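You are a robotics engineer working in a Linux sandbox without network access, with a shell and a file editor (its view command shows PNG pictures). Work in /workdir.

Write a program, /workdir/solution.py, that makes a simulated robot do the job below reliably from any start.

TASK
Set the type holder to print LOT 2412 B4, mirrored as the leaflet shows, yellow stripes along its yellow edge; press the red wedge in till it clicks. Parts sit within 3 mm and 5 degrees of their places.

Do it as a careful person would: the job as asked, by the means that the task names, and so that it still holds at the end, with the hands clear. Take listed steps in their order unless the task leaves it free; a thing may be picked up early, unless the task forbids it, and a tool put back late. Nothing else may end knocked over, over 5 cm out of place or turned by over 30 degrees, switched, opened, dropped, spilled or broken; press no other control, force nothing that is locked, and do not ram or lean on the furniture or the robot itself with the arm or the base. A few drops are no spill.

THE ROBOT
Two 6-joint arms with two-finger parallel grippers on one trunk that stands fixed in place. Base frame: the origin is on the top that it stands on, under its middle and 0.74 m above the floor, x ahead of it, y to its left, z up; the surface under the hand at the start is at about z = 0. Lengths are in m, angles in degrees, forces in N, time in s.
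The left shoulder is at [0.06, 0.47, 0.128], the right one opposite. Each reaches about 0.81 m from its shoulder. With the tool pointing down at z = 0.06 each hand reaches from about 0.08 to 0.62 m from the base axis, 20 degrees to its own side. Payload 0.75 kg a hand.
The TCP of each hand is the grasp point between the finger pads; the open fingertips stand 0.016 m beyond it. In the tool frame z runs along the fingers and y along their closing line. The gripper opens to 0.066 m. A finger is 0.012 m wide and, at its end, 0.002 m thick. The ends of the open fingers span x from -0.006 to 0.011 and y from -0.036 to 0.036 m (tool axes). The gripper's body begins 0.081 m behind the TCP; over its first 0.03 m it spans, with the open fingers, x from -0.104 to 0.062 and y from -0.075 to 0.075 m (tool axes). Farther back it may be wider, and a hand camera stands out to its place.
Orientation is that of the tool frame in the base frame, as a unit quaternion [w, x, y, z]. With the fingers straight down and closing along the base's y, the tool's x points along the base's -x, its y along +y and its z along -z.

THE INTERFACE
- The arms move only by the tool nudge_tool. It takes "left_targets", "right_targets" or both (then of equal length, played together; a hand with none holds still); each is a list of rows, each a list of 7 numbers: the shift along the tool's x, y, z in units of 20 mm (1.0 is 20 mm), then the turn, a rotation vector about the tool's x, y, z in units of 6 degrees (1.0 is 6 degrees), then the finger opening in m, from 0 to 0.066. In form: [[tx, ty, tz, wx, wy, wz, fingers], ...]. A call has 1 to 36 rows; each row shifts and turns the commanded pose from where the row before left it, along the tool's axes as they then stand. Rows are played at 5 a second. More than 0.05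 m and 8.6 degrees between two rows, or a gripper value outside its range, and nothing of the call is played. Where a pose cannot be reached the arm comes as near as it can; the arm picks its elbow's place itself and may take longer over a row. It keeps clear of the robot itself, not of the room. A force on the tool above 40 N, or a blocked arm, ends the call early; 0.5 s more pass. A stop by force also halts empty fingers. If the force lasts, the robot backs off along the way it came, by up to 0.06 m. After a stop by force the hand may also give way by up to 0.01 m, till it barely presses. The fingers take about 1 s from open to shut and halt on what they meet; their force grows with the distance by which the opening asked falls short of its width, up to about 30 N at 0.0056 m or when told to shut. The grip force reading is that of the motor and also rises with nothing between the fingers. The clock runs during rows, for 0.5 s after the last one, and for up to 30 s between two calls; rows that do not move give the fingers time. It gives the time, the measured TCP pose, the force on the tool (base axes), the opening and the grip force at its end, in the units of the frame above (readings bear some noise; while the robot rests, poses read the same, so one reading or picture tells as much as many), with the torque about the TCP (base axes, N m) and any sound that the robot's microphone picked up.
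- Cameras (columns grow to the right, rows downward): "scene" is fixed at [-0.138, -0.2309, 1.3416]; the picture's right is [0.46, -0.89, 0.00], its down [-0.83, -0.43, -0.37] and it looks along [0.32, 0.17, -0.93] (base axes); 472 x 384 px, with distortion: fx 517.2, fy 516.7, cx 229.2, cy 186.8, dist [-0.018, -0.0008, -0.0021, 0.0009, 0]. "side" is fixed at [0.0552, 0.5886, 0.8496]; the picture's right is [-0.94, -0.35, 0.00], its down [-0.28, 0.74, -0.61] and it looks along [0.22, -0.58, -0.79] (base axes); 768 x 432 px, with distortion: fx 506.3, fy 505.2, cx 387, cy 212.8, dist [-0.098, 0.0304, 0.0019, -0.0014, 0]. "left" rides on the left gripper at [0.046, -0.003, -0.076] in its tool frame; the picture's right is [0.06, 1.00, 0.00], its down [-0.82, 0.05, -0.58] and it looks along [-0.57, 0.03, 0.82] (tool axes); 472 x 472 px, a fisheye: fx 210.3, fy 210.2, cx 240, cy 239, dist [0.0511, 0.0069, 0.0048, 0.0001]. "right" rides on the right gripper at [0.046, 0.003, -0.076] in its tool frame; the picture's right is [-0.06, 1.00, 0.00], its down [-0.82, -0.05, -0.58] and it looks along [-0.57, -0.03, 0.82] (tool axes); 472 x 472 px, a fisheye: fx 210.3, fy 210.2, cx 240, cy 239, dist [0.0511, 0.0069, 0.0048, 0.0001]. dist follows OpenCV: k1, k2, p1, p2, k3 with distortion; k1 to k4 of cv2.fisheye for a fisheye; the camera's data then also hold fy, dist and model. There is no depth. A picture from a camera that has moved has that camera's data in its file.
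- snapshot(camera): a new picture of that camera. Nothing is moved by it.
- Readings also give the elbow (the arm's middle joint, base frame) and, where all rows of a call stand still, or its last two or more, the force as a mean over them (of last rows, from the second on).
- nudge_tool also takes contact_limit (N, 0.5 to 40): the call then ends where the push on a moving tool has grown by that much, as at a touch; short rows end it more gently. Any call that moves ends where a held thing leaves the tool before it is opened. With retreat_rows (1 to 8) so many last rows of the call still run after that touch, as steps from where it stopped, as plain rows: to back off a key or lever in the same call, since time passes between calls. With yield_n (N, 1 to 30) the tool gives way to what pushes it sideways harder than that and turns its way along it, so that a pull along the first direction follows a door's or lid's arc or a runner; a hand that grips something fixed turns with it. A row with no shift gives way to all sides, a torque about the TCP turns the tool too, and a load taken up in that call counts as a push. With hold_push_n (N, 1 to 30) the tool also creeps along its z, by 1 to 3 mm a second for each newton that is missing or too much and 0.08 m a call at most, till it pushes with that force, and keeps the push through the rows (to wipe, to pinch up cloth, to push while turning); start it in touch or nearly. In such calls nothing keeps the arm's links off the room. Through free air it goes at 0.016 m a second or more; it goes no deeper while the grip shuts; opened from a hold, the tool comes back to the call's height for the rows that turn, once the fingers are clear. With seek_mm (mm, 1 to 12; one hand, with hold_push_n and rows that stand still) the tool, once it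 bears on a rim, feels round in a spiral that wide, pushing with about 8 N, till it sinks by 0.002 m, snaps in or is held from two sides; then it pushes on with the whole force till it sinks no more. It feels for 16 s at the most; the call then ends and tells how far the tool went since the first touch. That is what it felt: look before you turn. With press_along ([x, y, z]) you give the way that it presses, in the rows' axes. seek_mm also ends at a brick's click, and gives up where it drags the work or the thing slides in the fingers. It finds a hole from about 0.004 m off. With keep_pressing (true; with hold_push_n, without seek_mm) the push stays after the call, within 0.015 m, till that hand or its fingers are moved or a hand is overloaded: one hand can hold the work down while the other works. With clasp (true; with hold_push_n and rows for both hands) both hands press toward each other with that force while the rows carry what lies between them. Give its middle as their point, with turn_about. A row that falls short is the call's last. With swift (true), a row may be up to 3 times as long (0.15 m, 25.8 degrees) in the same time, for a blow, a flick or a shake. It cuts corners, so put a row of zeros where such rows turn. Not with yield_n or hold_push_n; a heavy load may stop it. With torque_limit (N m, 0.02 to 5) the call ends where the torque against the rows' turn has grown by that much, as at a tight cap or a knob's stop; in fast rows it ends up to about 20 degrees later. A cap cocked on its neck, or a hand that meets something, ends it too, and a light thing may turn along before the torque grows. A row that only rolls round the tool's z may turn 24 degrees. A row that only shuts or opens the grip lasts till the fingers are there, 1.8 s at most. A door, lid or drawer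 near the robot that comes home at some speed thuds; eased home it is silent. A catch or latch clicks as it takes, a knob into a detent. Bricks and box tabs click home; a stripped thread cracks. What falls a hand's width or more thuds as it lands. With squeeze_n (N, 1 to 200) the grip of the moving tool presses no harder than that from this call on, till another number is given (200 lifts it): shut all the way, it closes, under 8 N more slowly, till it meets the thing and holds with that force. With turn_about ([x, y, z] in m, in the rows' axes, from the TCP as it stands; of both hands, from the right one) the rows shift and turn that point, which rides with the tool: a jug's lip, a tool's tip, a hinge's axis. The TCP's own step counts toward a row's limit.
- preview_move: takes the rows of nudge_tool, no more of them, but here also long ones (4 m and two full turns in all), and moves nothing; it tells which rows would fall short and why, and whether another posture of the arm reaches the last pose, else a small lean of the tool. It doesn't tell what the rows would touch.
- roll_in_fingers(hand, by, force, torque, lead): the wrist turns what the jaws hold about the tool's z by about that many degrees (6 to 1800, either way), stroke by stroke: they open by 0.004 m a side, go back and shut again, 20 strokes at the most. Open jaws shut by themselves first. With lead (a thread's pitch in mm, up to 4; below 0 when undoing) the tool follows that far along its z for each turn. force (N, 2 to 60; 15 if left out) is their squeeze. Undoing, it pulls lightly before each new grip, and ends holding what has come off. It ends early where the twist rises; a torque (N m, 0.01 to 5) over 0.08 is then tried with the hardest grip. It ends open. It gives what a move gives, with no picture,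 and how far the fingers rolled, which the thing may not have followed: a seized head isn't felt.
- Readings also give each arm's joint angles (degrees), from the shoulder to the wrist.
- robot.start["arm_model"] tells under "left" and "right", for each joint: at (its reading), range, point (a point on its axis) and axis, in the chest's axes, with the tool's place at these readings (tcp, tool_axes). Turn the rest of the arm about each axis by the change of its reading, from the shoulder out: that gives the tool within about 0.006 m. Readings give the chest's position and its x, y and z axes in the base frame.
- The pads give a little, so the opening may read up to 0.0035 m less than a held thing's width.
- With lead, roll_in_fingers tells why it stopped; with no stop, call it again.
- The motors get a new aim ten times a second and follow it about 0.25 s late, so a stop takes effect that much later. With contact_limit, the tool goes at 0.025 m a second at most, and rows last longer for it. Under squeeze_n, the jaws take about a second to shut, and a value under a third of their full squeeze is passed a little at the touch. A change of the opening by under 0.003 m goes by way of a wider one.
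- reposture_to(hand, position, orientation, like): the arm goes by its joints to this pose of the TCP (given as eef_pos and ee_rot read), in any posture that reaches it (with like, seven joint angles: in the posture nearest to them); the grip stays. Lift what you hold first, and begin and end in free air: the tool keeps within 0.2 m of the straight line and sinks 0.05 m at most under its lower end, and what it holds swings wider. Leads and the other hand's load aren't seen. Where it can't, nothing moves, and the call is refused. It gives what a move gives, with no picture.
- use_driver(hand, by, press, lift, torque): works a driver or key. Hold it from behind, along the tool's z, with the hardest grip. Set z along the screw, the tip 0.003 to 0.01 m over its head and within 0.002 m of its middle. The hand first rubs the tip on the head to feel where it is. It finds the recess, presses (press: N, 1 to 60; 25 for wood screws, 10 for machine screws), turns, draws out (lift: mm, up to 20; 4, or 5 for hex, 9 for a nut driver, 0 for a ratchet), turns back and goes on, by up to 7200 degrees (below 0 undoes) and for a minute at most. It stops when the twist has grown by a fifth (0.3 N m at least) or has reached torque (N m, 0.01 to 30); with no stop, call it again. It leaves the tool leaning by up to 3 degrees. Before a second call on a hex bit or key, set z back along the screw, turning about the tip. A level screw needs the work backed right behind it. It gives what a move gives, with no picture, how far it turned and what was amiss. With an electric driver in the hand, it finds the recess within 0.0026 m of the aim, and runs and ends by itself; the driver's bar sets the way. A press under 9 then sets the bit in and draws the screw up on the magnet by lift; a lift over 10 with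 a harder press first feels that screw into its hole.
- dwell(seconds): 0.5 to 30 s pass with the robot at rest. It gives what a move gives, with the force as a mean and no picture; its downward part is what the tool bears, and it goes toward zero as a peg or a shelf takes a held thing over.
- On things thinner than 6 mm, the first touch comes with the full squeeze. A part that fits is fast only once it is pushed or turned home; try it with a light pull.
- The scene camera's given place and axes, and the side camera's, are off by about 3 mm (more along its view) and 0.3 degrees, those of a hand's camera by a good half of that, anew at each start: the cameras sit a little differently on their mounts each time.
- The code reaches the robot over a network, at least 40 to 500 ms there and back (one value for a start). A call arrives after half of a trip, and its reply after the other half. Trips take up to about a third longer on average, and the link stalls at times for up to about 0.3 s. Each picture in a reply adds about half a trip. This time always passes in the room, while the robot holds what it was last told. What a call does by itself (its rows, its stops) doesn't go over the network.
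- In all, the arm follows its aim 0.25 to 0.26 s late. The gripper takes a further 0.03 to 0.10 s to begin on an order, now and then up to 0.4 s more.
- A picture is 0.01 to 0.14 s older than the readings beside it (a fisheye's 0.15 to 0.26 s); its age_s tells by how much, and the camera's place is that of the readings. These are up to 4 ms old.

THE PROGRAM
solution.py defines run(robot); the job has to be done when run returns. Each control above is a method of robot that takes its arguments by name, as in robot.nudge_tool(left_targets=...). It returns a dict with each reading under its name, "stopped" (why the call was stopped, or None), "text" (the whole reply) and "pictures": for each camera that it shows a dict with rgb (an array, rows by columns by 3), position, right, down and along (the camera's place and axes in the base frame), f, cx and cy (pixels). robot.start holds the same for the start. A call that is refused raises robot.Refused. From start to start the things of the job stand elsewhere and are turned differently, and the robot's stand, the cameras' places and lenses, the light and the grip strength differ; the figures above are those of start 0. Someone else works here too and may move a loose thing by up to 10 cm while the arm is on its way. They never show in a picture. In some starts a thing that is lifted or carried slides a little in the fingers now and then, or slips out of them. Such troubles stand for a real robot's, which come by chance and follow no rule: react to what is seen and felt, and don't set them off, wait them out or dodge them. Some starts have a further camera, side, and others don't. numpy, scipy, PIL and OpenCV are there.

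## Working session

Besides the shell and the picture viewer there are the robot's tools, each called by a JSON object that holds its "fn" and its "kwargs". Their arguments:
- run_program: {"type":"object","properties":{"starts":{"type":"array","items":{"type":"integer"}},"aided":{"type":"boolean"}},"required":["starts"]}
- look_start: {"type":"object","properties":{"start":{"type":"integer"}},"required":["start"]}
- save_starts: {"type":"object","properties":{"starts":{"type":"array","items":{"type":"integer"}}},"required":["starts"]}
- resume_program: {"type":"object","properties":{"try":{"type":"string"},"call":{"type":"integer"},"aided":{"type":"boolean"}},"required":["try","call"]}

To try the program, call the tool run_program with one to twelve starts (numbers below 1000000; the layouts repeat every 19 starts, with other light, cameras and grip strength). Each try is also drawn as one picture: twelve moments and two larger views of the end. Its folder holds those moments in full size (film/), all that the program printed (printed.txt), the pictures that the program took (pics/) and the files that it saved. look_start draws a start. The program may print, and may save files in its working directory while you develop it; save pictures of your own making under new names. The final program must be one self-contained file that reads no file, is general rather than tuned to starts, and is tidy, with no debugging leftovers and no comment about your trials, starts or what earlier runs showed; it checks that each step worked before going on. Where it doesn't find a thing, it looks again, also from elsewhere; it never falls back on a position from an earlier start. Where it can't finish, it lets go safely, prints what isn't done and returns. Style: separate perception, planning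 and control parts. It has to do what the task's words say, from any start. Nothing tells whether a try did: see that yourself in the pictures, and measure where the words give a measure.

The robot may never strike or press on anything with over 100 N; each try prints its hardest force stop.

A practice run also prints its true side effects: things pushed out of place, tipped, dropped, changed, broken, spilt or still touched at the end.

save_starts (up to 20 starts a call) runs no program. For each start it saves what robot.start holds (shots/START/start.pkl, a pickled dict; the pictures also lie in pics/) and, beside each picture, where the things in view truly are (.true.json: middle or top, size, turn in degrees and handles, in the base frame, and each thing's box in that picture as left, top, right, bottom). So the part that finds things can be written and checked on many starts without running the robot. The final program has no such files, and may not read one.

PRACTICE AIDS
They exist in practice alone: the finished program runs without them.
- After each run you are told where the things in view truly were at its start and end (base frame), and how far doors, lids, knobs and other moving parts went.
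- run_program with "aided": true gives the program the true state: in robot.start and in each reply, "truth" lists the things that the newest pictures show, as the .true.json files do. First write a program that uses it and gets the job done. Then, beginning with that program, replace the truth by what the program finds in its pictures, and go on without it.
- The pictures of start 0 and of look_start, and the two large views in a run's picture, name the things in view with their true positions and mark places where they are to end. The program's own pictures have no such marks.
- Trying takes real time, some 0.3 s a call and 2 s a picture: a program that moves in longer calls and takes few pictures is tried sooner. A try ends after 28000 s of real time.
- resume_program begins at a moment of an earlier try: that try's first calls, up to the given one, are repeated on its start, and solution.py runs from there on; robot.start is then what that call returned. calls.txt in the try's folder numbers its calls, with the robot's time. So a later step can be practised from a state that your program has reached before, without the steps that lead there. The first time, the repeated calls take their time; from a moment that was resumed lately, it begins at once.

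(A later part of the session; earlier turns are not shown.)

```bash
cd /workdir; cat src/e_find.py; 
```

```text
# ---------------------------------------------------------------- perception: finding things

TABLE = span((-60, -640, -1000), (640, 640, 1000))
SIGHT = 0.33


def blobs(view, screens):
    """Places that are darker, yellower or redder than the ground round them, with the kinds that could lie there."""
    cell = 2.5 * MM
    tints, known, points = view.flatten(np.r_[view.eye[:2], 0.012], 130, cell, screens)
    rays = points - view.eye
    distance = np.linalg.norm(rays, axis=-1)
    known &= (distance < SIGHT) & (-rays[..., 2] > 0.6 * distance) & TABLE.holds(points)
    if known.sum() < 200:
        return []
    light = brightness(tints)
    cues = np.dstack([np.log(light / 25) / 2.5, 0.2 + 0.6 * tints[..., 1:] / light[..., None]])
    cues[~known] = np.median(cues[known], 0)
    ground = cv2.medianBlur(np.clip(cues * 255, 0, 255).astype(np.uint8), 25) / np.float32(255)
    lighter, yellower, redder = np.moveaxis((cues - ground) * np.float32([2.5, 1 / 0.6, 1 / 0.6]) * known[..., None], -1, 0)
    dark = cv2.morphologyEx(np.clip(-lighter, 0, 0.8), cv2.MORPH_CLOSE, np.ones((5, 5)))
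    odd = np.dstack([(dark + np.clip(lighter, 0, 0.4)) / 0.15,
                     (np.clip(yellower, 0, 0.5) + 0.3 * np.clip(lighter, 0, 0.3)) / 0.07, np.clip(redder, 0, 0.8) / 0.15])
    odd = cv2.GaussianBlur(odd, (0, 0), 2.2) - cv2.GaussianBlur(odd, (0, 0), 8) * 0.7
    most = odd.max(-1)
    known &= -rays[..., 2] > 0.7 * distance
    rows, columns = np.nonzero((most == cv2.dilate(most, np.ones((13, 13)))) & (most > 1) & known)
    order = np.argsort(-most[rows, columns])[:30]
    return [(points[row, column], [kind for kind, cue in zip(FORMS, odd[row, column]) if cue > 0.6])
            for row, column in zip(rows[order], columns[order])]


def placing_doubt(view, point, across=6 * MM, height=2.5 * MM):
    """How far a thing that rests near this point may be off its guessed pose."""
    shift, angle = view.doubt
    height = np.linalg.norm([height, shift, angle * np.linalg.norm((point - view.eye)[:2])])
    return np.array([across, across, height, angle + 0.3 * DEG, angle + 0.3 * DEG, 12 * DEG])


def mottle(face):
    """How many times brighter a face's light parts are than its dark ones."""
    dark, light = np.percentile(face[:, 0], [15, 90])
    return light / dark


def identify(view, sighting, screens):
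    """Checks a fitted form's colours and reads its glyph. Sets its merit, which is zero for a false find."""
    form = sighting.form
    faces, ground = face_colours(view, form, sighting.pose)
    if 2 not in faces or len(ground) < 3 or sighting.shown < 0.6 or sighting.support < 0.4:
        return
    light, yellow, red = np.array([np.median(face, 0) for face in faces.values()]).T
    ground = np.percentile(ground, 65, 0)
    even = mottle(faces[2]) < (1.8 if form.rest == "end" else 1.35)
    if form.kind == "wedge":
        genuine = even and (red > np.maximum(yellow, ground[RED] + 0.15)).all()
    elif form.kind == "space":
        golden = (yellow > ground[YELLOW] + 0.12) & (yellow > 1.3 * red)
        glaring = light > 1.1 * ground[0]
        genuine = even and (golden | glaring).all() and (golden.any() or sighting.weakest > 0.6) and sighting.weakest > 0.3
    elif form.directed:
        face = sighting.pose @ frame(None, 2 * form.middle)
        reading = read_face(view, face, screens=screens)
        genuine = reading is not None and reading[0].max() > 0.7 and striped(view, face)
        sighting.reading = reading[0] if genuine else None
    else:
        genuine = even and light[-1] < 0.75 * ground[0] and yellow[-1] < max(0.12, ground[YELLOW] - 0.05) and sighting.weakest > 0.2
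        slant = unit(view.eye - form.box(sighting.pose).pose[:3, 3]) @ sighting.pose[:3, 0]
        if form.rest != "down" and 0 in faces and abs(slant) > 0.45:
            sighting.faced = True
            if (mottle(faces[0]) > 1.45) != (slant > 0):
                sighting.turn_round()
    if genuine:
        sighting.merit = sighting.support + 0.08 * (form.rest == "upright")
        sighting.merit += 0 if sighting.reading is None else sighting.reading.max() - 0.6


def striped(view, face):
    """Whether a type's face is yellower at its foot than at its head."""
    points = np.array([[(x, y, 0) for x in (-4, 0, 4)] for y in (STRIPE_Y, 3, 9)]) * MM
    tints = view.sample(view.pixels(apply(face, points)))
    yellow = (tints[..., YELLOW] / brightness(tints)).mean(1)
    return yellow[0] > yellow[1:].mean() + 0.04


def confirm(view, form, guess, screens):
    """The piece of this form that the picture shows near a guessed pose, or None."""
    sighting = fit_edges(view, form, guess, placing_doubt(view, guess[:3, 3]), screens=screens)
    if sighting is not None:
        identify(view, sighting, screens)
    return sighting if sighting is not None and sighting.merit > 0 else None


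def track(view, form, pose, screens):
    """A known piece where it is expected, or None. Clear edges will do where glare or the fingers spoil the rest."""
    sighting = fit_edges(view, form, pose, placing_doubt(view, pose[:3, 3]), screens=screens)
    if sighting is None:
        return None
    identify(view, sighting, screens)
    if not sighting.merit and sighting.distance < 0.17 and sighting.support > 0.6 and sighting.weakest > 0.25:
        sighting.merit = sighting.support
    return sighting if sighting.merit else None


def examine(view, point, kinds, screens=(), level=1 * MM):
    """The piece of one of these kinds that best explains the picture at a point, or None."""
    foot = view.eye + (point - view.eye) * (view.eye[2] - level - 0.011) / (view.eye[2] - point[2])
    foot[2] = level
    found = []
    for score, guess in coarse_faces(view, foot, 17 * MM) if "type" in kinds else ():
        found.append(confirm(view, FORMS["type"][0], guess, screens) if score > 0.5 else None)
    if not any(sighting and sighting.reading.max() > 0.85 for sighting in found):
        forms = [form for kind in kinds for form in FORMS[kind]]
        guesses = sorted(zip(coarse_poses(view, forms, foot, 12 * MM, 1.25 * MM, screens), forms), key=lambda item: -item[0][0])
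        for rank, ((score, guess), form) in enumerate(guesses):
            if score > 0.3 and (rank < 3 or form.rest == "upright"):
                found += [confirm(view, form, guess @ flat_frame(0, 0, 0, yaw), screens) for yaw in (0, np.pi)[:1 + form.directed]]
    best = max(filter(None, found), key=lambda item: item.merit, default=None)
    return best if best and best.shown > 0.85 and best.merit > 0.6 else None


def find_pieces(view, screens=(), tracked=()):
    """All loose pieces that the picture shows, given some that were found where they were expected."""
    settled = [sighting.form.box(sighting.pose) for sighting in tracked if sighting.merit > 0.95]
    found = [examine(view, point, kinds, screens) for point, kinds in blobs(view, screens)
             if not any(box.hides(view.eye, point, 5 * MM) for box in settled)]
    kept = []
    for sighting in sorted(filter(None, found + list(tracked)), key=lambda item: -item.merit):
        if all(apart(sighting.pose, other.pose) > 0.016 for other in kept):
            kept.append(sighting)
    return kept


def plainly_shown(view, box, screens):
    """Whether a piece in this box could hardly be overlooked."""
    ray = box.pose[:3, 3] - view.eye
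    distance = np.linalg.norm(ray)
    return distance < 0.29 and -ray[2] > 0.75 * distance and view.shows(box.corners(), None, screens).all()


def find_load(view, form, seen, mount, screens):
    """The piece between the fingers, which may have slid or swung from where it was last seen; or None."""
    axes = np.abs((mount @ seen)[:3, :3].T)
    doubt = np.r_[axes @ [0.4, 1, 0.2] * MM, axes @ [0.3, 0.7, 0.5] * DEG]
    return fit_edges(view, form, view.pose @ seen, doubt, (3, 2, 1.5), screens)


def check_slot(view, label, pose, screens):
    """Whether the named piece stands upright near this pose in the holder (None if hidden), and its shift along the row."""
    form = upright_form(label)
    face = pose @ frame(None, 2 * form.middle)
    top = apply(face, np.array(list(itertools.product((-0.2, 0, 0.2), (-0.3, 0, 0.3), [0]))) * form.size)
    ray = view.eye - face[:3, 3]
    if ray[2] < 0.65 * np.linalg.norm(ray) or not view.shows(top, None, screens).all():
        return None, 0
    if form.kind == "type":
        reading = read_face(view, face, (3.5, 1))
        if reading is None:
            return None, 0
        glyph = GLYPHS.index(label)
        score, shift = reading[0][glyph], reading[1][glyph]
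        right = score > max(0.7, reading[0].max() - 0.03) and striped(view, face @ frame(None, shift))
        return right, shift[0] * right
    tints = view.sample(view.pixels(top))
    yellow, red = np.median(tints[:, 1:] / brightness(tints)[:, None], 0)
    return (red > 0.5 if form.kind == "wedge" else yellow > 0.12 or np.median(brightness(tints)) > 230), 0


def holder_boxes(pose):
    return [span((-103, -26.5, 0), (103, 26.5, 22)).placed(pose), span((-10, 26, 0), (10, 102, 22)).placed(pose)]


def row_boxes(pose, row):
    """The boxes of the pieces in a holder; `row` holds their labels and their places along it."""
    return [upright_form(label).box(pose @ frame(None, (x, 0, FLOOR))) for label, x in row]


def coarse_holder(view, screens):
    """The pose at which a bluish block with a yellow stripe and a dark handle best matches the picture."""
    cell = 4 * MM
    tints, known, points = view.flatten(np.r_[view.eye[:2], 0.022], 150, cell / 2, screens)
    known &= TABLE.holds(points)
    if known.sum() < 1000:
        return None
    light = brightness(tints)
    yellow = tints[..., YELLOW] / light
    cues = [np.clip((np.median(yellow[known]) - yellow) / 0.12, -0.5, 1), np.clip(np.log(np.median(light[known]) / light), 0, 0.6),
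            np.clip(cv2.morphologyEx(yellow, cv2.MORPH_TOPHAT, np.ones((5, 5))) / 0.2, 0, 1)]
    cues = [cv2.blur(np.float32(cue * known), (2, 2))[::2, ::2] for cue in cues]
    grid = np.dstack(np.meshgrid(*[np.arange(-31, 32) * cell / MM] * 2))
    parts = (100, -19, 26), (116, -40, 40), (8, 45, 100), (26, 45, 100), (88, -25, -17.5), (88, -34, -8)
    best = -np.inf, None
    for yaw in np.arange(72) * 5 * DEG:
        x, y = np.moveaxis(grid @ turn(Z * yaw)[:2, :2], -1, 0)
        masks = [np.float32((np.abs(x) < half) & (y > near) & (y < far)) for half, near, far in parts]
        score = sum(cv2.filter2D(cue, -1, inner / inner.sum() - (outer - inner) / (outer - inner).sum(), borderType=cv2.BORDER_CONSTANT)
                    for cue, inner, outer in zip(cues, masks[::2], masks[1::2]))
        if score.max() > best[0]:
            row, column = np.unravel_index(score.argmax(), score.shape)
            best = score.max(), flat_frame(*points[2 * row, 2 * column, :2], 0, yaw)
    return best[1] if best[0] > 0.55 else None


def lengthwise(view, pose, row):
    """How far the holder is from a pose along its length, by its ends, its handle and the glyphs set in it."""
    ends, shifts, score = HOLDER_ENDS, np.arange(-60, 61) * MM, []
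    for shift in shifts:
        there = pose @ frame(None, X * shift)
        index, tint = ends.edges_from(apply(inverse(there), view.eye))
        points = apply(there, ends.points[index] + 1e-4 * np.stack([0 * ends.out[index], ends.along[index], ends.out[index]]))
        pixels, along, out = view.pixels(points)
        normals = unit(along - pixels)[:, ::-1] * (1, -1)
        normals *= np.sign((normals * (out - pixels)).sum(1))[:, None]
        miss, strength = edge_offsets(view, pixels, normals, tint, 2)
        shown = view.shows(points[0], pixels, row_boxes(there, row[:1] + row[-1:]))
        score.append((shown * np.where(tint == YELLOW, 2, 1) * (strength * np.exp(-0.5 * (miss / 1.3) ** 2) - 0.25)).sum())
    steps = np.arange(-160, 161)
    points = apply(pose, np.stack(np.meshgrid(steps, 11.7 - np.arange(20), [35.5]), -1)[:, :, 0] * MM)
    light = -view.sample(view.pixels(points))[..., DARK]
    shown = np.convolve(view.shows(points).mean(0), np.ones(14) / 14, "valid") > 0.8
    for label, x in row:
        if label in GLYPHS:
            face = cv2.GaussianBlur(np.float32(FACES[..., GLYPHS.index(label)]), (0, 0), 0.8)
            match = cv2.matchTemplate(light, face, cv2.TM_CCOEFF_NORMED)[0]
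            score += 10 * np.interp((shifts + x) / MM, steps[:-13] + 6.5, np.maximum(match - 0.6, 0) * shown, 0, 0)
    return shifts[np.argmax(score - np.minimum(np.abs(shifts) / (5 * MM), 1.5 + np.abs(shifts) / 0.04))]


def fit_holder(view, guess, off, row):
    """The holder as fitted from a guess that is `off` (m) at the most sideways, or None."""
    doubt = placing_doubt(view, guess[:3, 3], off, 0.3 * MM)
    doubt[5] = off / 0.1
    first = np.clip((off + view.doubt[0]) * view.focal[0] / np.linalg.norm(view.eye - guess[:3, 3] - 2 * HOLDER.middle), 3, 12)
    sides = fit_edges(view, HOLDER_SIDES, guess, doubt, np.round(2 * np.geomspace(first, 1.5, 6)) / 2, row_boxes(guess, row))
    if sides is None or sides.support < 0.3:
        return None
    guess = sides.pose @ frame(None, X * lengthwise(view, sides.pose, row))
    sighting = fit_edges(view, HOLDER, guess, doubt, (min(first, 4), 3, 2, 1.5, 1.5), row_boxes(guess, row))
    return sighting if sighting and sighting.support > 0.45 and sighting.marked > 0.45 and sighting.weakest > 0.15 else None


def find_holder(view, expected, row):
    """The holder where it is expected, or else wherever the picture shows it; or None."""
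    for off in () if expected is None else (2.5 * MM, 7 * MM):
        sighting = fit_holder(view, expected, off, row)
        if sighting is not None:
            return sighting
    guess = coarse_holder(view, ())
    sighting = None if guess is None else fit_holder(view, guess, 7 * MM, row)
    return sighting if sighting and sighting.shown > 0.5 else None


def leaflet_boxes(pose):
    """The leaning board, and the stand behind it."""
    return [span((-210, 0, -4), (210, 303, 0)).placed(pose @ LEAFLET_FACE), span((-200, 90, 0), (200, 195, 150)).placed(pose)]


def find_leaflet(views, around, back, steps):
    """Score and pose (middle of its foot) of the leaflet, searched for up to `back` before and behind a pose."""
    def ink(light, known):
        mean = cv2.GaussianBlur(light * known, (0, 0), 3) / (cv2.GaussianBlur(known, (0, 0), 3) + 1e-3)
        return np.tanh((mean - light) / (0.25 * mean + 1e-3)) * known

    cell = 7.5 * MM
    pattern = cv2.resize(1 - 0.18 * LEAFLET_PRINT, None, fx=2, fy=2)
    pattern = ink(pattern, np.ones_like(pattern))
    aside = int(2.5 * back / cell)
    grid = np.stack(np.meshgrid(np.arange(-27.5 - aside, 28 + aside), np.arange(39.5, 0, -1), [0.0]), -1)[:, :, 0] * cell
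    best = 0, None
    for y, yaw in itertools.product(np.linspace(-back, back, steps[0]), np.linspace(-2, 2, steps[1]) * back):
        pose = around @ flat_frame(0, y, 0, yaw)
        points = apply(pose @ LEAFLET_FACE, grid)
        strip = 0
        for view in views:
            pixels = view.pixels(points)
            strip = strip + ink(brightness(view.sample(pixels)), np.float32(view.shows(points, pixels)))
        score = cv2.matchTemplate(strip, pattern, cv2.TM_CCORR_NORMED)[0]
        if score.max() > best[0]:
            best = score.max(), pose @ frame(None, X * (score.argmax() - aside) * cell)
    return best


def find_trays(views, screens):
    """Boxes round the large patches that are more orange than the table."""
    cell, middle = 3 * MM, np.array([0.29, 0, 0.008])
    total, count = 0, 1e-6
    for view in views:
        tints, known, points = view.flatten(middle, 190, cell, screens)
        distance = np.linalg.norm(points - view.eye, axis=-1)
        known &= TABLE.holds(points) & (distance < 0.5)
        if known.any():
            orange = tints[..., 1:].sum(-1) / brightness(tints)
            weight = known / distance ** 3
            total, count = total + weight * (orange - np.percentile(orange[known], 35)), count + weight
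    orange = np.float32(total / count)
    mask = np.uint8(orange > max(0.05, 0.45 * np.percentile(orange[count > 1], 96)))
    mask = cv2.morphologyEx(cv2.morphologyEx(mask, cv2.MORPH_CLOSE, np.ones((3, 3))), cv2.MORPH_OPEN, np.ones((7, 7)))
    trays = []
    for contour in cv2.findContours(mask, cv2.RETR_EXTERNAL, cv2.CHAIN_APPROX_SIMPLE)[0]:
        centre, size, angle = cv2.minAreaRect(contour)
        if min(size) * cell > 0.08:
            pose = flat_frame(*middle[:2] + (np.array(centre) - 190) * cell, 0.005, angle * DEG)
            trays.append(Box(pose, np.r_[(np.array(size) + 1) * cell / 2, 0.005]))
    return trays
```

```bash
cd /workdir; cat src/f_map.py src/g_world.py
```

```text
# ---------------------------------------------------------------- perception: map and calibration

LEVEL = [0, 1, 2, 5]


@dataclass(eq=False)
class Thing:
    """Something that rests level. `pose` is the mean of all pictures, `latest` what the newest one says."""
    form: Form
    pose: np.ndarray
    anchor: np.ndarray
    doubt: np.ndarray
    latest: np.ndarray
    reading: np.ndarray = None
    faced: bool = False
    clarity: float = 0.0
    view: View = None
    misses: int = 0

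    @classmethod
    def at(cls, sighting, level, leeway):
        """A thing as first sighted, whose foot is within about `leeway` of a level."""
        pose = flat_frame(*sighting.pose[:2, 3], level, heading(sighting.pose[:3, 0]))
        return cls(sighting.form, pose, pose, np.array([0.1, 0.1, leeway, 1]), pose)

    def note(self, sighting, view):
        """Counts a sighting in. Near pictures weigh far more in the reading of the glyph."""
        self.view, self.misses, self.clarity = view, 0, max(self.clarity, sighting.merit / sighting.distance)
        self.faced |= sighting.faced
        if sighting.reading is not None:
            weighted = sighting.reading * (0.2 / sighting.distance) ** 4
            self.reading = weighted if self.reading is None else self.reading + weighted

    @property
    def label(self):
        if self.form.kind != "type":
            return self.form.kind
        return None if self.reading is None else GLYPHS[self.reading.argmax()]

    @property
    def box(self):
        return self.form.box(self.latest)


@dataclass(eq=False)
class Look:
    """A hand camera's picture in the calibration. `slip` is what the arm's model leaves unexplained."""
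    model: Kinematics
    joints: np.ndarray
    slip: np.ndarray = field(default_factory=lambda: np.zeros(6))
    ties: list = field(default_factory=list)

    def camera(self):
        return stepped(self.model.camera(self.joints)[0], self.slip)


class Calibration:
    """Finds the arms' errors and the things' places that best agree with all pictures."""

    SLIP = spread(0.4, 0.12)

    def __init__(self, models):
        self.looks = []
        self.index = {model: np.arange(18) + 18 * k for k, model in enumerate(models)}
        self.models = models
        self.covariance = np.diag(np.tile(Kinematics.ERROR_SPREAD, len(models)) ** 2)

    def doubt(self, look):
        """Deviation of the camera's height and of its tilt, as the model tells them."""
        camera, slope = look.model.camera(look.joints)
        slope, index = np.kron(np.eye(2), camera[:3, :3]) @ slope, self.index[look.model]
        variance = np.diag(slope @ self.covariance[np.ix_(index, index)] @ slope.T + self.SLIP)
        return np.sqrt(variance[2]), np.sqrt(variance[3:5].mean())

    @staticmethod
    def noise(sighting):
        floor = spread(0.15, 0.1) if sighting.form is HOLDER else spread(0.2 + 1.5 * sighting.distance, 1)
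        return np.linalg.inv(sighting.weight) + floor

    def agrees(self, look, thing, sighting):
        """Whether a sighting can be of this thing, unmoved."""
        camera, slope = look.model.camera(look.joints)
        relative = inverse(camera) @ thing.pose
        miss, lever = difference(sighting.seen, relative), -step_map(relative)
        rows, index, scatter = lever @ slope, self.index[look.model], lever @ self.SLIP @ lever.T + self.noise(sighting)
        if thing in self.index:
            rows, index = np.hstack([rows, np.eye(6)[:, LEVEL]]), np.r_[index, self.index[thing]]
        else:
            scatter[LEVEL, LEVEL] += thing.doubt ** 2
        scatter += rows @ self.covariance[np.ix_(index, index)] @ rows.T
        scatter += spread(0.6, 0.5) if thing.form is HOLDER else spread(1.2, 2.5)
        return miss @ np.linalg.solve(scatter, miss) < 25

    def tie(self, look, thing, sighting):
        if not look.ties:
            self.looks = self.looks[:30] + self.looks[30:][-60:] + [look]
        look.ties.append([thing, sighting.seen, np.linalg.inv(self.noise(sighting)), True])

    def solve(self, rounds):
        things = list(dict.fromkeys(tie[0] for look in self.looks for tie in look.ties))
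        self.index, size = {model: self.index[model] for model in self.models}, 18 * len(self.models)
        for items, count in (things, 4), (self.looks, 6):
            self.index.update({item: size + count * k + np.arange(count) for k, item in enumerate(items)})
            size += count * len(items)
        for _ in range(rounds):
            matrix, pull = self.equations(things, size)
            step = -np.linalg.solve(matrix, pull)
            for model in self.models:
                model.errors = model.errors + step[self.index[model]]
            for look in self.looks:
                look.slip = look.slip + step[self.index[look]]
            for thing in things:
                thing.pose = stepped(thing.pose, np.eye(6)[:, LEVEL] @ step[self.index[thing]])
        self.covariance = np.linalg.inv(matrix)

    def equations(self, things, size):
        """Normal equations. A tie counts less the worse it fits, but in full the first time."""
        matrix, pull = np.zeros((size, size)), np.zeros(size)
        priors = [(model, model.errors, Kinematics.ERROR_SPREAD ** 2) for model in self.models]
        priors += [(look, look.slip, np.diag(self.SLIP)) for look in self.looks]
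        priors += [(thing, difference(thing.anchor, thing.pose)[LEVEL], thing.doubt ** 2) for thing in things]
        for item, miss, variance in priors:
            matrix[self.index[item], self.index[item]] = 1 / variance
            pull[self.index[item]] = miss / variance
        for look in self.looks:
            camera, slope = look.model.camera(look.joints)
            back, slope = inverse(stepped(camera, look.slip)), np.hstack([slope, np.eye(6)])
            for tie in look.ties:
                thing, seen, weight, fresh = tie
                relative = back @ thing.pose
                miss = difference(seen, relative)
                weight, tie[3] = weight if fresh else weight / (1 + miss @ weight @ miss / 12), False
                rows = np.hstack([-step_map(relative) @ slope, np.eye(6)[:, LEVEL]])
                index = np.concatenate([self.index[look.model], self.index[look], self.index[thing]])
                matrix[index[:, None], index] += rows.T @ weight @ rows
                pull[index] += rows.T @ weight @ miss
        return matrix, pull


def levelled(sighting, camera, near):
    """The pose at the height of `near` and without tilt that best agrees with a sighting."""
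    free = [0, 1, 5]
    miss = difference(camera @ sighting.seen, near)
    matrix = sighting.weight[np.ix_(free, free)] + np.diag(1 / np.array([0.7 * MM, 0.7 * MM, 1 * DEG]) ** 2)
    x, y, yaw = -np.linalg.solve(matrix, (sighting.weight @ miss)[free])
    return near @ flat_frame(x, y, 0, yaw)


# ---------------------------------------------------------------- perception: the state of the table

ROW = ["L", "O", "T", "space", "2", "4", "1", "2", "space", "B", "4", "wedge"]
WIDTHS = np.array([10 if label == "space" else 16 for label in ROW]) * MM
SLOTS = 91 * MM - np.cumsum(WIDTHS) + WIDTHS / 2

POLE = [span((-20, -20, 0), (20, 20, 900))] + [span((-45, -19, 0), (45, 19, 60)).placed(flat_frame(0, 0, 0, k * np.pi / 4)) for k in range(4)]
ARM_FEET = [span((60 - half, y - half, 0), (60 + half, y + half, top)) for y in (-470, 470) for half, top in ((92, 12), (50, 170))]
WALL = span((695, -900, 0), (900, 900, 900))
CORNERS = [span((x, 290 * side, 0), (900, 900 * side, top)) for x, top in ((565, 90), (600, 140)) for side in (-1, 1)]
GROUND = np.array([(x, y, 0.01) for x in np.arange(0, 0.57, 0.02) for y in np.arange(-0.56, 0.57, 0.02)])


@dataclass(eq=False)
class Load:
    """A piece in the fingers. `seen` is its pose to the hand's camera."""
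    thing: Thing
    seen: np.ndarray
    visible: bool = False


class World:
    """What the pictures tell of the table, the holder and the row that stands in it."""

    def __init__(self, start, models):
        self.calibration = Calibration(models)
        scene = start["pictures"]["scene"]
        self.leaflet_score, self.leaflet = find_leaflet([View(scene, camera_frame(scene))], flat_frame(0.47, 0, 0, -90 * DEG), 0.12, (37, 9))
        self.holder, self.pieces, self.trays, self.views = None, [], [], []
        self.row, self.traces = [], {}
        self.unseen = np.ones(len(GROUND))

    def fixtures(self):
        return leaflet_boxes(self.leaflet @ frame(None, -8 * MM * Y)) + POLE + ARM_FEET + [WALL]

    def contents(self):
        return list(zip(ROW, self.row))

    def holder_boxes(self):
        return [] if self.holder is None else holder_boxes(self.holder.latest) + row_boxes(self.holder.latest, self.contents())

    def free_end(self):
        """Where the free part of the channel begins."""
        count = len(self.row)
        return min(SLOTS[count] + WIDTHS[count] / 2, self.row[-1] - WIDTHS[count - 1] / 2 if count else np.inf)

    def labelled(self, label):
        return [thing for thing in self.pieces if thing.label == label]

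    def missing(self):
        wanted = ROW[len(self.row):]
        return [label for k, label in enumerate(wanted) if wanted[:k + 1].count(label) > len(self.labelled(label))]

    def suspect(self, point):
        """Marks the ground round a point as the first to be searched, the nearer the sooner."""
        distance = np.linalg.norm((GROUND - point)[:, :2], axis=1)
        self.unseen = np.where(distance < 0.14, 10 + 100 * (distance < 0.04), np.minimum(self.unseen, 1))

    def forget(self, thing):
        self.pieces.remove(thing)
        self.traces[thing.label] = thing.latest[:3, 3]

    def loosen_holder(self):
        """Allows for the holder having shifted a little."""
        pose = self.holder.latest
        self.holder = Thing(HOLDER, pose, pose, np.array([3 * MM, 3 * MM, 0.05 * MM, 2 * DEG]), pose)

    def take_in(self, model, joints, width, load, picture):
        """Adds a hand camera's picture to the map and the calibration, and returns it as a view."""
        look = Look(model, joints)
        view = View(picture, look.camera(), self.calibration.doubt(look))
        if load is not None:
            sighting = find_load(view, load.thing.form, load.seen, model.camera_mount(), self.holder_boxes()[:1])
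            load.visible = sighting is not None
            load.seen = inverse(view.pose) @ sighting.pose if sighting else load.seen
            view.load = load.thing.form.box(load.seen)
        view.screens, view.fingers = self.fixtures(), finger_outline(model.camera_mount(), width)
        pairs = []
        for note in self.note_holder, self.note_pieces:
            pairs += note(look, view)
            if len(pairs) > len(look.ties):
                self.adjust(look, view, pairs)
        model.mend = view.pose @ inverse(model.camera(joints)[0])
        self.note_ground(view)
        return view

    def adjust(self, look, view, pairs):
        """Corrects the view's pose and the things' places by the sightings paired with them."""
        for thing, sighting in pairs[len(look.ties):]:
            self.calibration.tie(look, thing, sighting)
        self.calibration.solve(2 if view.doubt[1] < 0.5 * DEG else 4)
        view.pose, view.doubt = look.camera(), self.calibration.doubt(look)
        for thing in filter(None, self.pieces + [self.holder]):
            thing.latest = thing.pose
        for thing, sighting in pairs:
            thing.latest = levelled(sighting, view.pose, thing.pose)

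    def note_holder(self, look, view):
        known = self.holder is not None and self.holder.misses == 0
        if known:
            points = apply(self.holder.latest, HOLDER.points)
            shown = np.mean(view.shows(points) & (np.linalg.norm(points - view.eye, axis=1) < 0.4))
            if shown < 0.3:
                return []
        expected = None if self.holder is None else self.holder.latest
        sighting = find_holder(view, expected, self.contents())
        if sighting is None:
            if known and shown > 0.45:
                self.holder.misses += 1
            return []
        if self.holder is None or not self.calibration.agrees(look, self.holder, sighting):
            self.holder = Thing.at(sighting, 0, 0.05 * MM)
            self.holder.misses = 3
        whole = view.shows(apply(sighting.pose, HOLDER.points)).mean() > 0.7
        self.holder.misses, self.holder.view = 0 if whole else max(self.holder.misses - 1, 0), view
        return [(self.holder, sighting)]

    def note_pieces(self, look, view):
        screens = self.holder_boxes()
        plain = [thing for thing in self.pieces if plainly_shown(view, thing.box, screens)]
        tracked = [track(view, thing.form, thing.latest, screens) for thing in self.pieces
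                   if np.linalg.norm(thing.latest[:3, 3] - view.eye) < SIGHT and view.shows(thing.box.corners()).mean() > 0.6]
        pairs = []
        for sighting in find_pieces(view, screens, list(filter(None, tracked))):
            thing = min(self.pieces, key=lambda thing: apart(thing.latest, sighting.pose), default=None)
            if thing is None or apart(thing.latest, sighting.pose) > 0.016 + view.doubt[0]:
                thing = None
            elif thing in dict(pairs):
                continue
            elif not self.same(look, thing, sighting):
                telling = thing in plain or sighting.faced > thing.faced and sighting.form is thing.form
                if not telling and sighting.merit / sighting.distance < 0.8 * thing.clarity:
                    continue
                self.pieces.remove(thing)
                thing = None
            if thing is None:
                thing = Thing.at(sighting, 2 * MM, 2.5 * MM)
                self.pieces.append(thing)
            thing.note(sighting, view)
            pairs.append((thing, sighting))
        for thing in plain:
            if thing.view is not view and thing in self.pieces:
                thing.misses += 1 + (np.linalg.norm(thing.latest[:3, 3] - view.eye) < 0.19)
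                if thing.misses > 1:
                    self.forget(thing)
        return pairs

    def same(self, look, thing, sighting):
        """Whether a sighting shows this thing as it stood. Turns the sighting round to match where its ends look alike."""
        if sighting.form is not thing.form:
            return False
        if not sighting.form.directed and not sighting.faced and sighting.pose[:3, 0] @ thing.latest[:3, 0] < 0:
            sighting.turn_round()
        return sighting.pose[:3, 0] @ thing.latest[:3, 0] > 0.9 and self.calibration.agrees(look, thing, sighting)

    def note_ground(self, view):
        rays = GROUND - view.eye
        distance = np.linalg.norm(rays, axis=1)
        framed = np.all([view.frames(GROUND + 0.02 * way) for way in (X, -X, Y, -Y)], 0)
        self.unseen[framed & view.shows(GROUND) & (distance < 0.31) & (-rays[:, 2] > 0.78 * distance)] = 0
        self.unseen[np.any([box.holds(GROUND, 5 * MM) for box in self.fixtures()], 0)] = 0
        self.views = self.views[-24:] + [view]

    def note_furniture(self):
        """Finds the trays and the leaflet in the pictures so far, from their corrected poses."""
        views = [view for view in self.views if view.doubt[1] < 0.6 * DEG]
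        if views:
            self.trays = find_trays(views, self.holder_boxes())
            for view in views:
                view.screens = POLE
            score, pose = find_leaflet(views, self.leaflet, *((0.02, (13, 5)) if self.leaflet_score > 0.3 else (0.12, (37, 9))))
            if score > 0.3:
                self.leaflet_score, self.leaflet = score, pose

    def read_row(self, view):
        """Updates the places of the row's pieces. Tells for each whether it stands right, or None if it does not show."""
        holder = self.holder.latest
        boxes, verdicts = row_boxes(holder, self.contents()), []
        for index, (label, x) in enumerate(self.contents()):
            screens = boxes[:index] + boxes[index + 1:]
            verdict, shift = check_slot(view, label, holder @ frame(None, (x, 0, FLOOR)), screens)
            self.row[index] = x + shift
            verdicts.append(verdict)
        return verdicts
```

```bash
cd /workdir; cat src/h_plan.py src/i_arm.py
```

```text
# ---------------------------------------------------------------- planning

DOWN = np.diag([-1.0, 1.0, -1.0])
TRAVEL = 0.085
SIDE_GAP = 4 * MM
TABLE_TOP = span((-300, -900, -100), (900, 900, 0))
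HAND_BODY = [span((-108, -79, -115), (66, 79, -77)), span((-139, -39, -165), (-60, 39, -107)),
             span((-58, -58, -240), (58, 58, -111)), span((22, -24, -100), (74, 24, -66))]
FINGER = [((-1.5, 0, 12), (9, 4, 15.5)), ((-3.5, 0, 7), (10, 6.5, 12)), ((-7, 0, -2), (11, 10.5, 7)),
          ((-13, 0, -18), (13, 18, -2)), ((-21, 0, -40), (16, 28, -18)), ((-32, 0, -81), (22, 43, -40))]


def hand_boxes(opening):
    aside = Y * opening / 2 / MM
    return HAND_BODY + [span((low + aside) * (1, side, 1), (high + aside) * (1, side, 1)) for low, high in FINGER for side in (-1, 1)]


def raised(pose):
    return moved(pose, Z * max(TRAVEL - pose[2, 3], 0))


@dataclass
class Grip:
    """The tool's pose in a piece's frame, the finger opening before it shuts, and how awkward it is."""
    tool: np.ndarray
    width: float
    opening: float
    cost: float


def grip_on(form, yaw, pitch, aside=0.0, spare=14 * MM):
    """A grip from above, closing along the form's y at yaw 0. A positive pitch leans the hand along the turned x."""
    tips = {"type": 11, "space": 10, "wedge": 14}[form.kind] * MM if form.rest == "upright" else max(3.5 * MM, form.size[2] / 2 - 4 * MM)
    pad = np.array([aside, 0, tips + 3.5 * MM * np.cos(pitch) + 5 * MM * abs(np.sin(pitch))])
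    rotation = turn(Z * yaw) @ turn(Y * pitch) @ DOWN
    width = abs(rotation[:, 1] @ form.size) + 0.4 * MM
    return Grip(frame(rotation, pad - rotation @ PAD), width, width + spare, abs(pitch) / (12 * DEG) + (spare < 12 * MM))


@dataclass
class Transfer:
    """One pick and place. `goal` is the piece's pose on the table, or with `slotted` its turn in the holder."""
    model: Kinematics
    thing: Thing
    grip: Grip
    goal: np.ndarray
    slotted: bool
    cost: float


def cheapest(options, cost=lambda option: option.cost):
    best = min(options, key=cost, default=None)
    return best if best is not None and cost(best) < np.inf else None


class Planner:
    """Chooses grips, places, viewpoints and routes that keep the arm clear of everything known."""

    def __init__(self, world, models):
        self.world, self.models, self.failures = world, models, []

    def obstacles(self, without=None, holder=True):
        rims = [Box(tray.pose @ frame(None, sign * axis * (tray.half - 3 * MM)), np.where(axis, 4 * MM, tray.half))
                for tray in self.world.trays for axis in (X, Y) for sign in (-1, 1)]
        pieces = [thing.box for thing in self.world.pieces if thing is not without]
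        fixtures = [Box(box.pose, box.half + 4 * MM) for box in self.world.fixtures()]
        return [TABLE_TOP] + fixtures + rims + pieces + (self.world.holder_boxes() if holder else [])

    @staticmethod
    def clearance(model, joints, boxes, obstacles):
        """The least gap between the obstacles and the forearm or the boxes that ride on the tool."""
        pose = model.pose(joints)
        elbow, wrist = model.elbow(joints), apply(pose, -model.HAND * Z)
        along = unit(wrist - elbow)
        level = unit(np.cross(Z, along))
        forearm = Box(frame(np.array([along, level, np.cross(along, level)]).T, (elbow + wrist) / 2), np.array([0.15, 0.04, 0.04]))
        return gaps([box.placed(pose) for box in boxes] + [forearm], obstacles).min()

    def stance(self, model, pose, opening, obstacles):
        """The cost of going straight down to a tool pose; infinite where that cannot be done."""
        high = model.joints_for(raised(pose))
        low = None if high is None else model.joints_for(pose)
        if low is None or np.abs(high - low).max() > 35 * DEG:
            return np.inf
        gap = self.clearance(model, low, hand_boxes(opening), obstacles)
        if gap < 1 * MM:
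            return np.inf
        intrusion = max(0, -self.clearance(model, low, hand_boxes(opening), CORNERS)) if pose[0, 3] > 0.4 else 0
        stretch = np.linalg.norm(apply(raised(pose), -model.HAND * Z) - model.shoulder)
        failed = sum(failed is model and np.abs(low - joints).max() < 8 * DEG for failed, joints in self.failures)
        tight = max(0, 6 - gap / MM) / 2 + intrusion / (4 * MM)
        return tight + max(0, stretch - 0.575) / 0.012 + 2 * (abs(low[5]) > 163 * DEG) + 4 * failed

    def slot_pose(self, turned, gap=0.0, height=FLOOR):
        """Pose of the next piece in the holder, a gap away from the row."""
        x = self.world.free_end() - WIDTHS[len(self.world.row)] / 2 - gap
        return self.world.holder.latest @ frame(None, (x, 0, height)) @ turned

    def slot_grips(self, form):
        """The ways of holding a piece in which an arm can set it into the next slot: (cost, model, grip, turn)."""
        obstacles, options = self.obstacles(holder=False), []
        for model, yaw, pitch in itertools.product(self.models, (0, np.pi), np.radians([0, -12, 12, -24, 24])):
            grip = grip_on(form, yaw, pitch, -2 * MM * (form.kind == "space"))
            cost = max(self.stance(model, self.slot_pose(IDENTITY, gap) @ grip.tool, grip.opening, obstacles) for gap in (0, SIDE_GAP))
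            for turned in (IDENTITY, flat_frame(0, 0, 0, np.pi))[:2 - form.directed] if cost < np.inf else ():
                held = replace(grip, tool=turned @ grip.tool)
                options.append((cost + grip.cost + 0.7 * (yaw == 0), model, held, turned))
        return sorted(options, key=lambda option: option[0])

    def direct(self, thing, pose, slot_grips):
        """The best way to take an upright piece from a pose straight to its slot, or None."""
        obstacles, best = self.obstacles(thing), None
        for cost, model, grip, turned in slot_grips:
            for narrowing in (0, 6 * MM) if best is None or cost < best.cost else ():
                total = cost + narrowing / (4 * MM) + self.stance(model, pose @ grip.tool, grip.opening - narrowing, obstacles)
                if total < (np.inf if best is None else best.cost):
                    best = Transfer(model, thing, replace(grip, opening=grip.opening - narrowing), turned, True, total)
        return best

    def picks(self, thing, pose, yaws, pitches):
        """The grips in which an arm can pick a piece up, best first: (cost, model, grip)."""
        obstacles, options = self.obstacles(thing), []
        for model, yaw, pitch, spare in itertools.product(self.models, yaws, pitches, (14 * MM, 8 * MM)):
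            grip = grip_on(thing.form, yaw, pitch, 0, spare)
            options.append((grip.cost + self.stance(model, pose @ grip.tool, grip.opening, obstacles), model, grip))
        return sorted((option for option in options if option[0] < np.inf), key=lambda option: option[0])

    def free_spots(self, thing, near):
        """Places on the bare table with room round them, the nearest to a point first."""
        spots = np.array([(x, y, 0) for x in np.arange(0.1, 0.46, 0.02) for y in np.arange(-0.4, 0.41, 0.02)])
        discs = [Box(frame(None, spot + 0.015 * Z), np.array([0.02, 0.02, 0.005])) for spot in spots]
        room = gaps(discs, self.obstacles(thing)[1:] + [Box(tray.pose, tray.half + 0.02 * Z) for tray in self.world.trays]).min(1)
        cost = np.linalg.norm((spots - near)[:, :2], axis=1) + 4 * np.maximum(0.035 - room, 0)
        cost += 0.15 * np.array([self.world.unseen[np.linalg.norm((GROUND - spot)[:, :2], axis=1) < 0.03].max() > 0 for spot in spots])
        chosen = []
        for index in np.argsort(cost):
            if room[index] > 0.012 and all(np.linalg.norm(spots[index] - spot) > 0.035 for spot in chosen):
                chosen.append(spots[index])
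        return chosen[:40]

    def set_down(self, thing, picks, near, sequel, tilt=IDENTITY):
        """The best way to put a piece on the table, tilted so, where the cost `sequel(pose)` of what follows is finite."""
        obstacles, best = self.obstacles(thing), None
        tilt = moved(tilt, -apply(tilt, thing.form.middle) * (1, 1, 0))
        tilt = moved(tilt, -Z * thing.form.box(tilt).corners()[:, 2].min())
        for rank, spot in enumerate(self.free_spots(thing, near) if picks else ()):
            if best is not None and (rank > 5 or best.cost < picks[0][0] + 0.3 * rank + 1):
                break
            for yaw in np.arange(12) * 30 * DEG:
                pose = flat_frame(*spot, yaw)
                ways = [Transfer(model, thing, grip, pose @ tilt, False, cost + self.stance(model, pose @ tilt @ grip.tool, grip.opening, obstacles))
                        for cost, model, grip in picks[:3]]
                way = cheapest(ways)
                if way is not None and (best is None or way.cost + 0.3 * rank < best.cost):
                    way.cost += 0.3 * rank + sequel(pose)
                    best = cheapest(filter(None, [best, way]))
        return best

    def rolls(self, thing, pose):
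        """The picks from which a lying piece can be tipped onto its next face, with the hand leaning to its top."""
        return [option for yaw in (0, np.pi) for option in self.picks(thing, pose, [yaw], np.radians([45, 34]) * np.cos(yaw))]

    def next_transfer(self, thing):
        """The next pick and place that brings a piece nearer to its slot, or None."""
        form, pose = thing.form, thing.latest
        slot_grips = self.slot_grips(FORMS[form.kind][0])
        if not slot_grips:
            return None
        middle = np.array([0.27, 0.08 * np.sign(slot_grips[0][1].shoulder[1]), 0])

        def slot_cost(spot):
            transfer = self.direct(thing, spot, slot_grips[:6])
            return np.inf if transfer is None else transfer.cost

        def roll_cost(spot):
            return min((cost for cost, _, _ in self.rolls(thing, spot)), default=np.inf)

        if form.rest == "upright":
            options, sequel = [self.direct(thing, pose, slot_grips)], slot_cost
        else:
            options, sequel = [], roll_cost
            for cost, model, grip in sorted(self.rolls(thing, pose), key=lambda option: option[0]):
                for angle in (79, 68) if not any(options) else ():
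                    near = (pose[:3, 3] + model.shoulder * (1, 1, 0) + 0.35 * unit(middle - model.shoulder * (1, 1, 0))) / 2
                    options.append(self.set_down(thing, [(cost + (79 - angle) / 5, model, grip)], near, lambda spot: 0, frame(turn(-Y * angle * DEG))))
        best = cheapest(filter(None, options))
        if best is None or best.cost > (4.5 if form.rest == "upright" else 9):
            picks = self.picks(thing, pose, np.arange(4) * np.pi / 2, np.radians([0, -12, 12, -24, 24, -34, 34, 44]))
            relay = self.set_down(thing, picks, middle, sequel)
            if relay is not None and (best is None or relay.cost + 2.5 < best.cost):
                return relay
        return best

    def viewpoint(self, models, point, aim, appeal=lambda camera: 0, boxes=hand_boxes(0.066)):
        """The model and joints that put a point at `aim` in the tool frame, from a side not yet looked from; or None."""
        obstacles, options = self.obstacles() + CORNERS, []
        for model, yaw, lean in itertools.product(models, np.arange(12) * 30 * DEG, np.radians([0, 14, 28])):
            rotation = turn(unit(np.cross(point - model.shoulder, Z)) * lean) @ turn(Z * yaw) @ DOWN
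            pose = frame(rotation, point - rotation @ aim)
            joints = model.joints_for(pose) if pose[2, 3] > TRAVEL - 0.01 else None
            if joints is not None:
                camera = pose @ model.mount
                steps = np.array([difference(view.pose, camera) for view in self.world.views] + [np.ones(6)])
                familiar = np.exp(-((steps / np.repeat([0.08, 50 * DEG], 3)) ** 2).sum(1)).sum()
                failed = sum(failed is model and np.abs(joints - other).max() < 8 * DEG for failed, other in self.failures)
                options.append((2 * familiar + lean + 0.25 * abs(joints[5]) + 4 * failed - appeal(camera), model, joints))
        for _, model, joints in sorted(options, key=lambda option: option[0]):
            if self.clearance(model, joints, boxes, obstacles) > 0.02:
                return model, joints
        return None

    def search_view(self, model, wanted):
        """Joints from which most of the wanted ground (weights) shows, and the point aimed at. The joints may be None."""
        weights = np.exp(-((GROUND[:, None] - GROUND[wanted > 0]) ** 2).sum(-1) / 0.12 ** 2) @ wanted[wanted > 0]
        point = GROUND[np.argmax(weights * (wanted > 0))]

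        def coverage(camera):
            x, y, z = apply(model.mount @ inverse(camera), GROUND).T - model.mount[:3, 3:]
            return 3 * wanted[(np.abs(x) < 0.4 * z) & (np.abs(y) < 0.75 * z)].sum() / weights.max()

        choice = self.viewpoint([model], point, np.array([0.046, 0, 0.15]), coverage)
        return choice and choice[1], point

    def parking(self, model):
        return model.joints_for(frame(DOWN, model.shoulder * (1, 1, 0) + (0.27, 0, 0.17)))

    def route(self, model, start, goal, boxes):
        """Joint angles to pass through on the way to a goal, or None."""
        obstacles, tucked = self.obstacles() + CORNERS, model.joints_for(frame(DOWN, model.shoulder * (1, 1, 0) + (0.29, 0, 0.12)))
        first, last = (np.r_[joints[0], tucked[1:5], joints[5]] for joints in (start, goal))
        middle = (start + goal + first + last) / 4
        needed = min([0.012] + [self.clearance(model, joints, boxes, obstacles) - 2 * MM for joints in (start, goal)])
        for stops in [], [middle], [(goal + last) / 2], [(start + first) / 2], [last], [first], [first, last]:
            legs = list(zip([start] + stops, stops + [goal]))
            samples = [a + (b - a) * share for a, b in legs for share in np.linspace(0, 1, int(np.abs(b - a).max() / (4 * DEG)) + 2)[1:]]
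            if all(self.clearance(model, joints, boxes, obstacles) >= needed for joints in samples):
                return stops + [goal]
        return None


# ---------------------------------------------------------------- control: one arm

class Arm:
    """Drives one arm in joint space and makes up for the way its soft joints trail their command."""

    LAG = np.array([0.12, 0.9, 0.42, 0.25, 0.22, 0.15]) * DEG
    STIFFNESS = np.array([150.0, 265.0, 250.0, 100.0, 100.0, 30.0])

    def __init__(self, robot, hand):
        self.robot, self.hand = robot, hand
        self.model = Kinematics(robot.start, hand)
        self.lag, self.bias, self.way = self.LAG.copy(), np.zeros(6), np.zeros(6)
        self.opening, self.clicks = 0.066, 0
        self.read(robot.start)
        self.command = self.joints.copy()

    def read(self, reply):
        w, x, y, z = reply[self.hand + "_ee_rot"]
        pose = frame(Rotation.from_quat([x, y, z, w]).as_matrix(), reply[self.hand + "_eef_pos"])
        coarse = np.radians(reply[self.hand + "_joint angles"])[[0, 1, 3, 4, 5, 6]]
        fine = self.model.nominal_joints(pose, coarse)
        self.joints = coarse if fine is None else fine
        self.width = reply[self.hand + "_width"]
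        self.force = np.array(reply[self.hand + "_ft_force"])
        self.clicks += "snap" in str(reply.get("heard"))
        self.reply = reply

    @property
    def pose(self):
        return self.model.pose(self.joints)

    def play(self, commands):
        """Sends commanded joint angles as rows. Returns whether all of them were played."""
        for first in range(0, len(commands), 36):
            part = commands[first:first + 36]
            poses = [self.model.nominal(joints) for joints in [self.command] + part]
            steps = [difference(a, b) for a, b in zip(poses, poses[1:])]
            rows = [(step[:3] / 0.02).tolist() + (step[3:] / (6 * DEG)).tolist() + [self.opening] for step in steps]
            self.read(self.robot.nudge_tool(**{self.hand + "_targets": rows}))
            self.command = part[-1]
            if self.reply["stopped"]:
                self.command, self.way = self.joints + self.bias, np.zeros(6)
                return False
        return True

    def between(self, start, end, stride):
        """Commands on the joint-space line from start to end, at most `stride` apart."""
        count = 1
        while True:
            commands = [start + (end - start) * (i / count) for i in range(count + 1)]
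            poses = [self.model.nominal(joints) for joints in commands]
            steps = np.array([difference(a, b) for a, b in zip(poses, poses[1:])])
            excess = max(np.linalg.norm(steps[:, :3], axis=1).max() / stride,
                         np.linalg.norm(steps[:, 3:], axis=1).max() / (8.3 * DEG))
            if excess <= 1:
                return commands[1:]
            count = max(count + 1, int(count * excess))

    def settle(self):
        """Puts half of the standing offset down to the command having drifted from its reckoning."""
        self.command, self.bias = self.command - self.bias / 2, self.bias / 2

    def follow(self, route, free=True, rest=1):
        """Moves through (joints, stride) legs. In free air, the end shows how far each joint trails."""
        commands, command, joints, before = [], self.command, self.joints, self.way.copy()
        start = joints
        for goal, stride in route:
            way = np.where(np.abs(goal - joints) > 0.06 * DEG, np.sign(goal - joints), 0)
            taken_up = command + np.abs(way) * (way - self.way) * self.lag
            end = np.where(way != 0, goal + self.bias + way * self.lag, command)
            if np.abs(taken_up - command).max() > 0.1 * DEG:
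                commands += self.between(command, taken_up, 0.045)
            commands += self.between(taken_up, end, stride)
            command, start, joints, self.way = end, joints, goal, np.where(way != 0, way, self.way)
        if not self.play(commands + [command] * rest):
            return False
        if free:
            surprise = np.where(way != 0, command - self.joints - self.bias - way * self.lag, 0)
            turned = (way * before < 0) & (np.abs(joints - start).max() < 12 * DEG) & (len(route) == 1)
            lag = np.clip(self.lag + 0.25 * turned * way * surprise, 0.4 * self.LAG, 1.8 * self.LAG)
            self.bias += surprise - way * (lag - self.lag)
            self.lag = lag
        return True

    def bear(self, force):
        """Changes the force that the tool puts on what it touches, without steering it aside."""
        change = self.model.jacobian(self.joints)[:3].T @ force / self.STIFFNESS
        end = self.command + change
        return self.play(self.between(self.command, end, 0.004) + [end])

    def set_fingers(self, opening, rows=1):
        self.opening = float(opening)
        return self.play([self.command] * rows)
```

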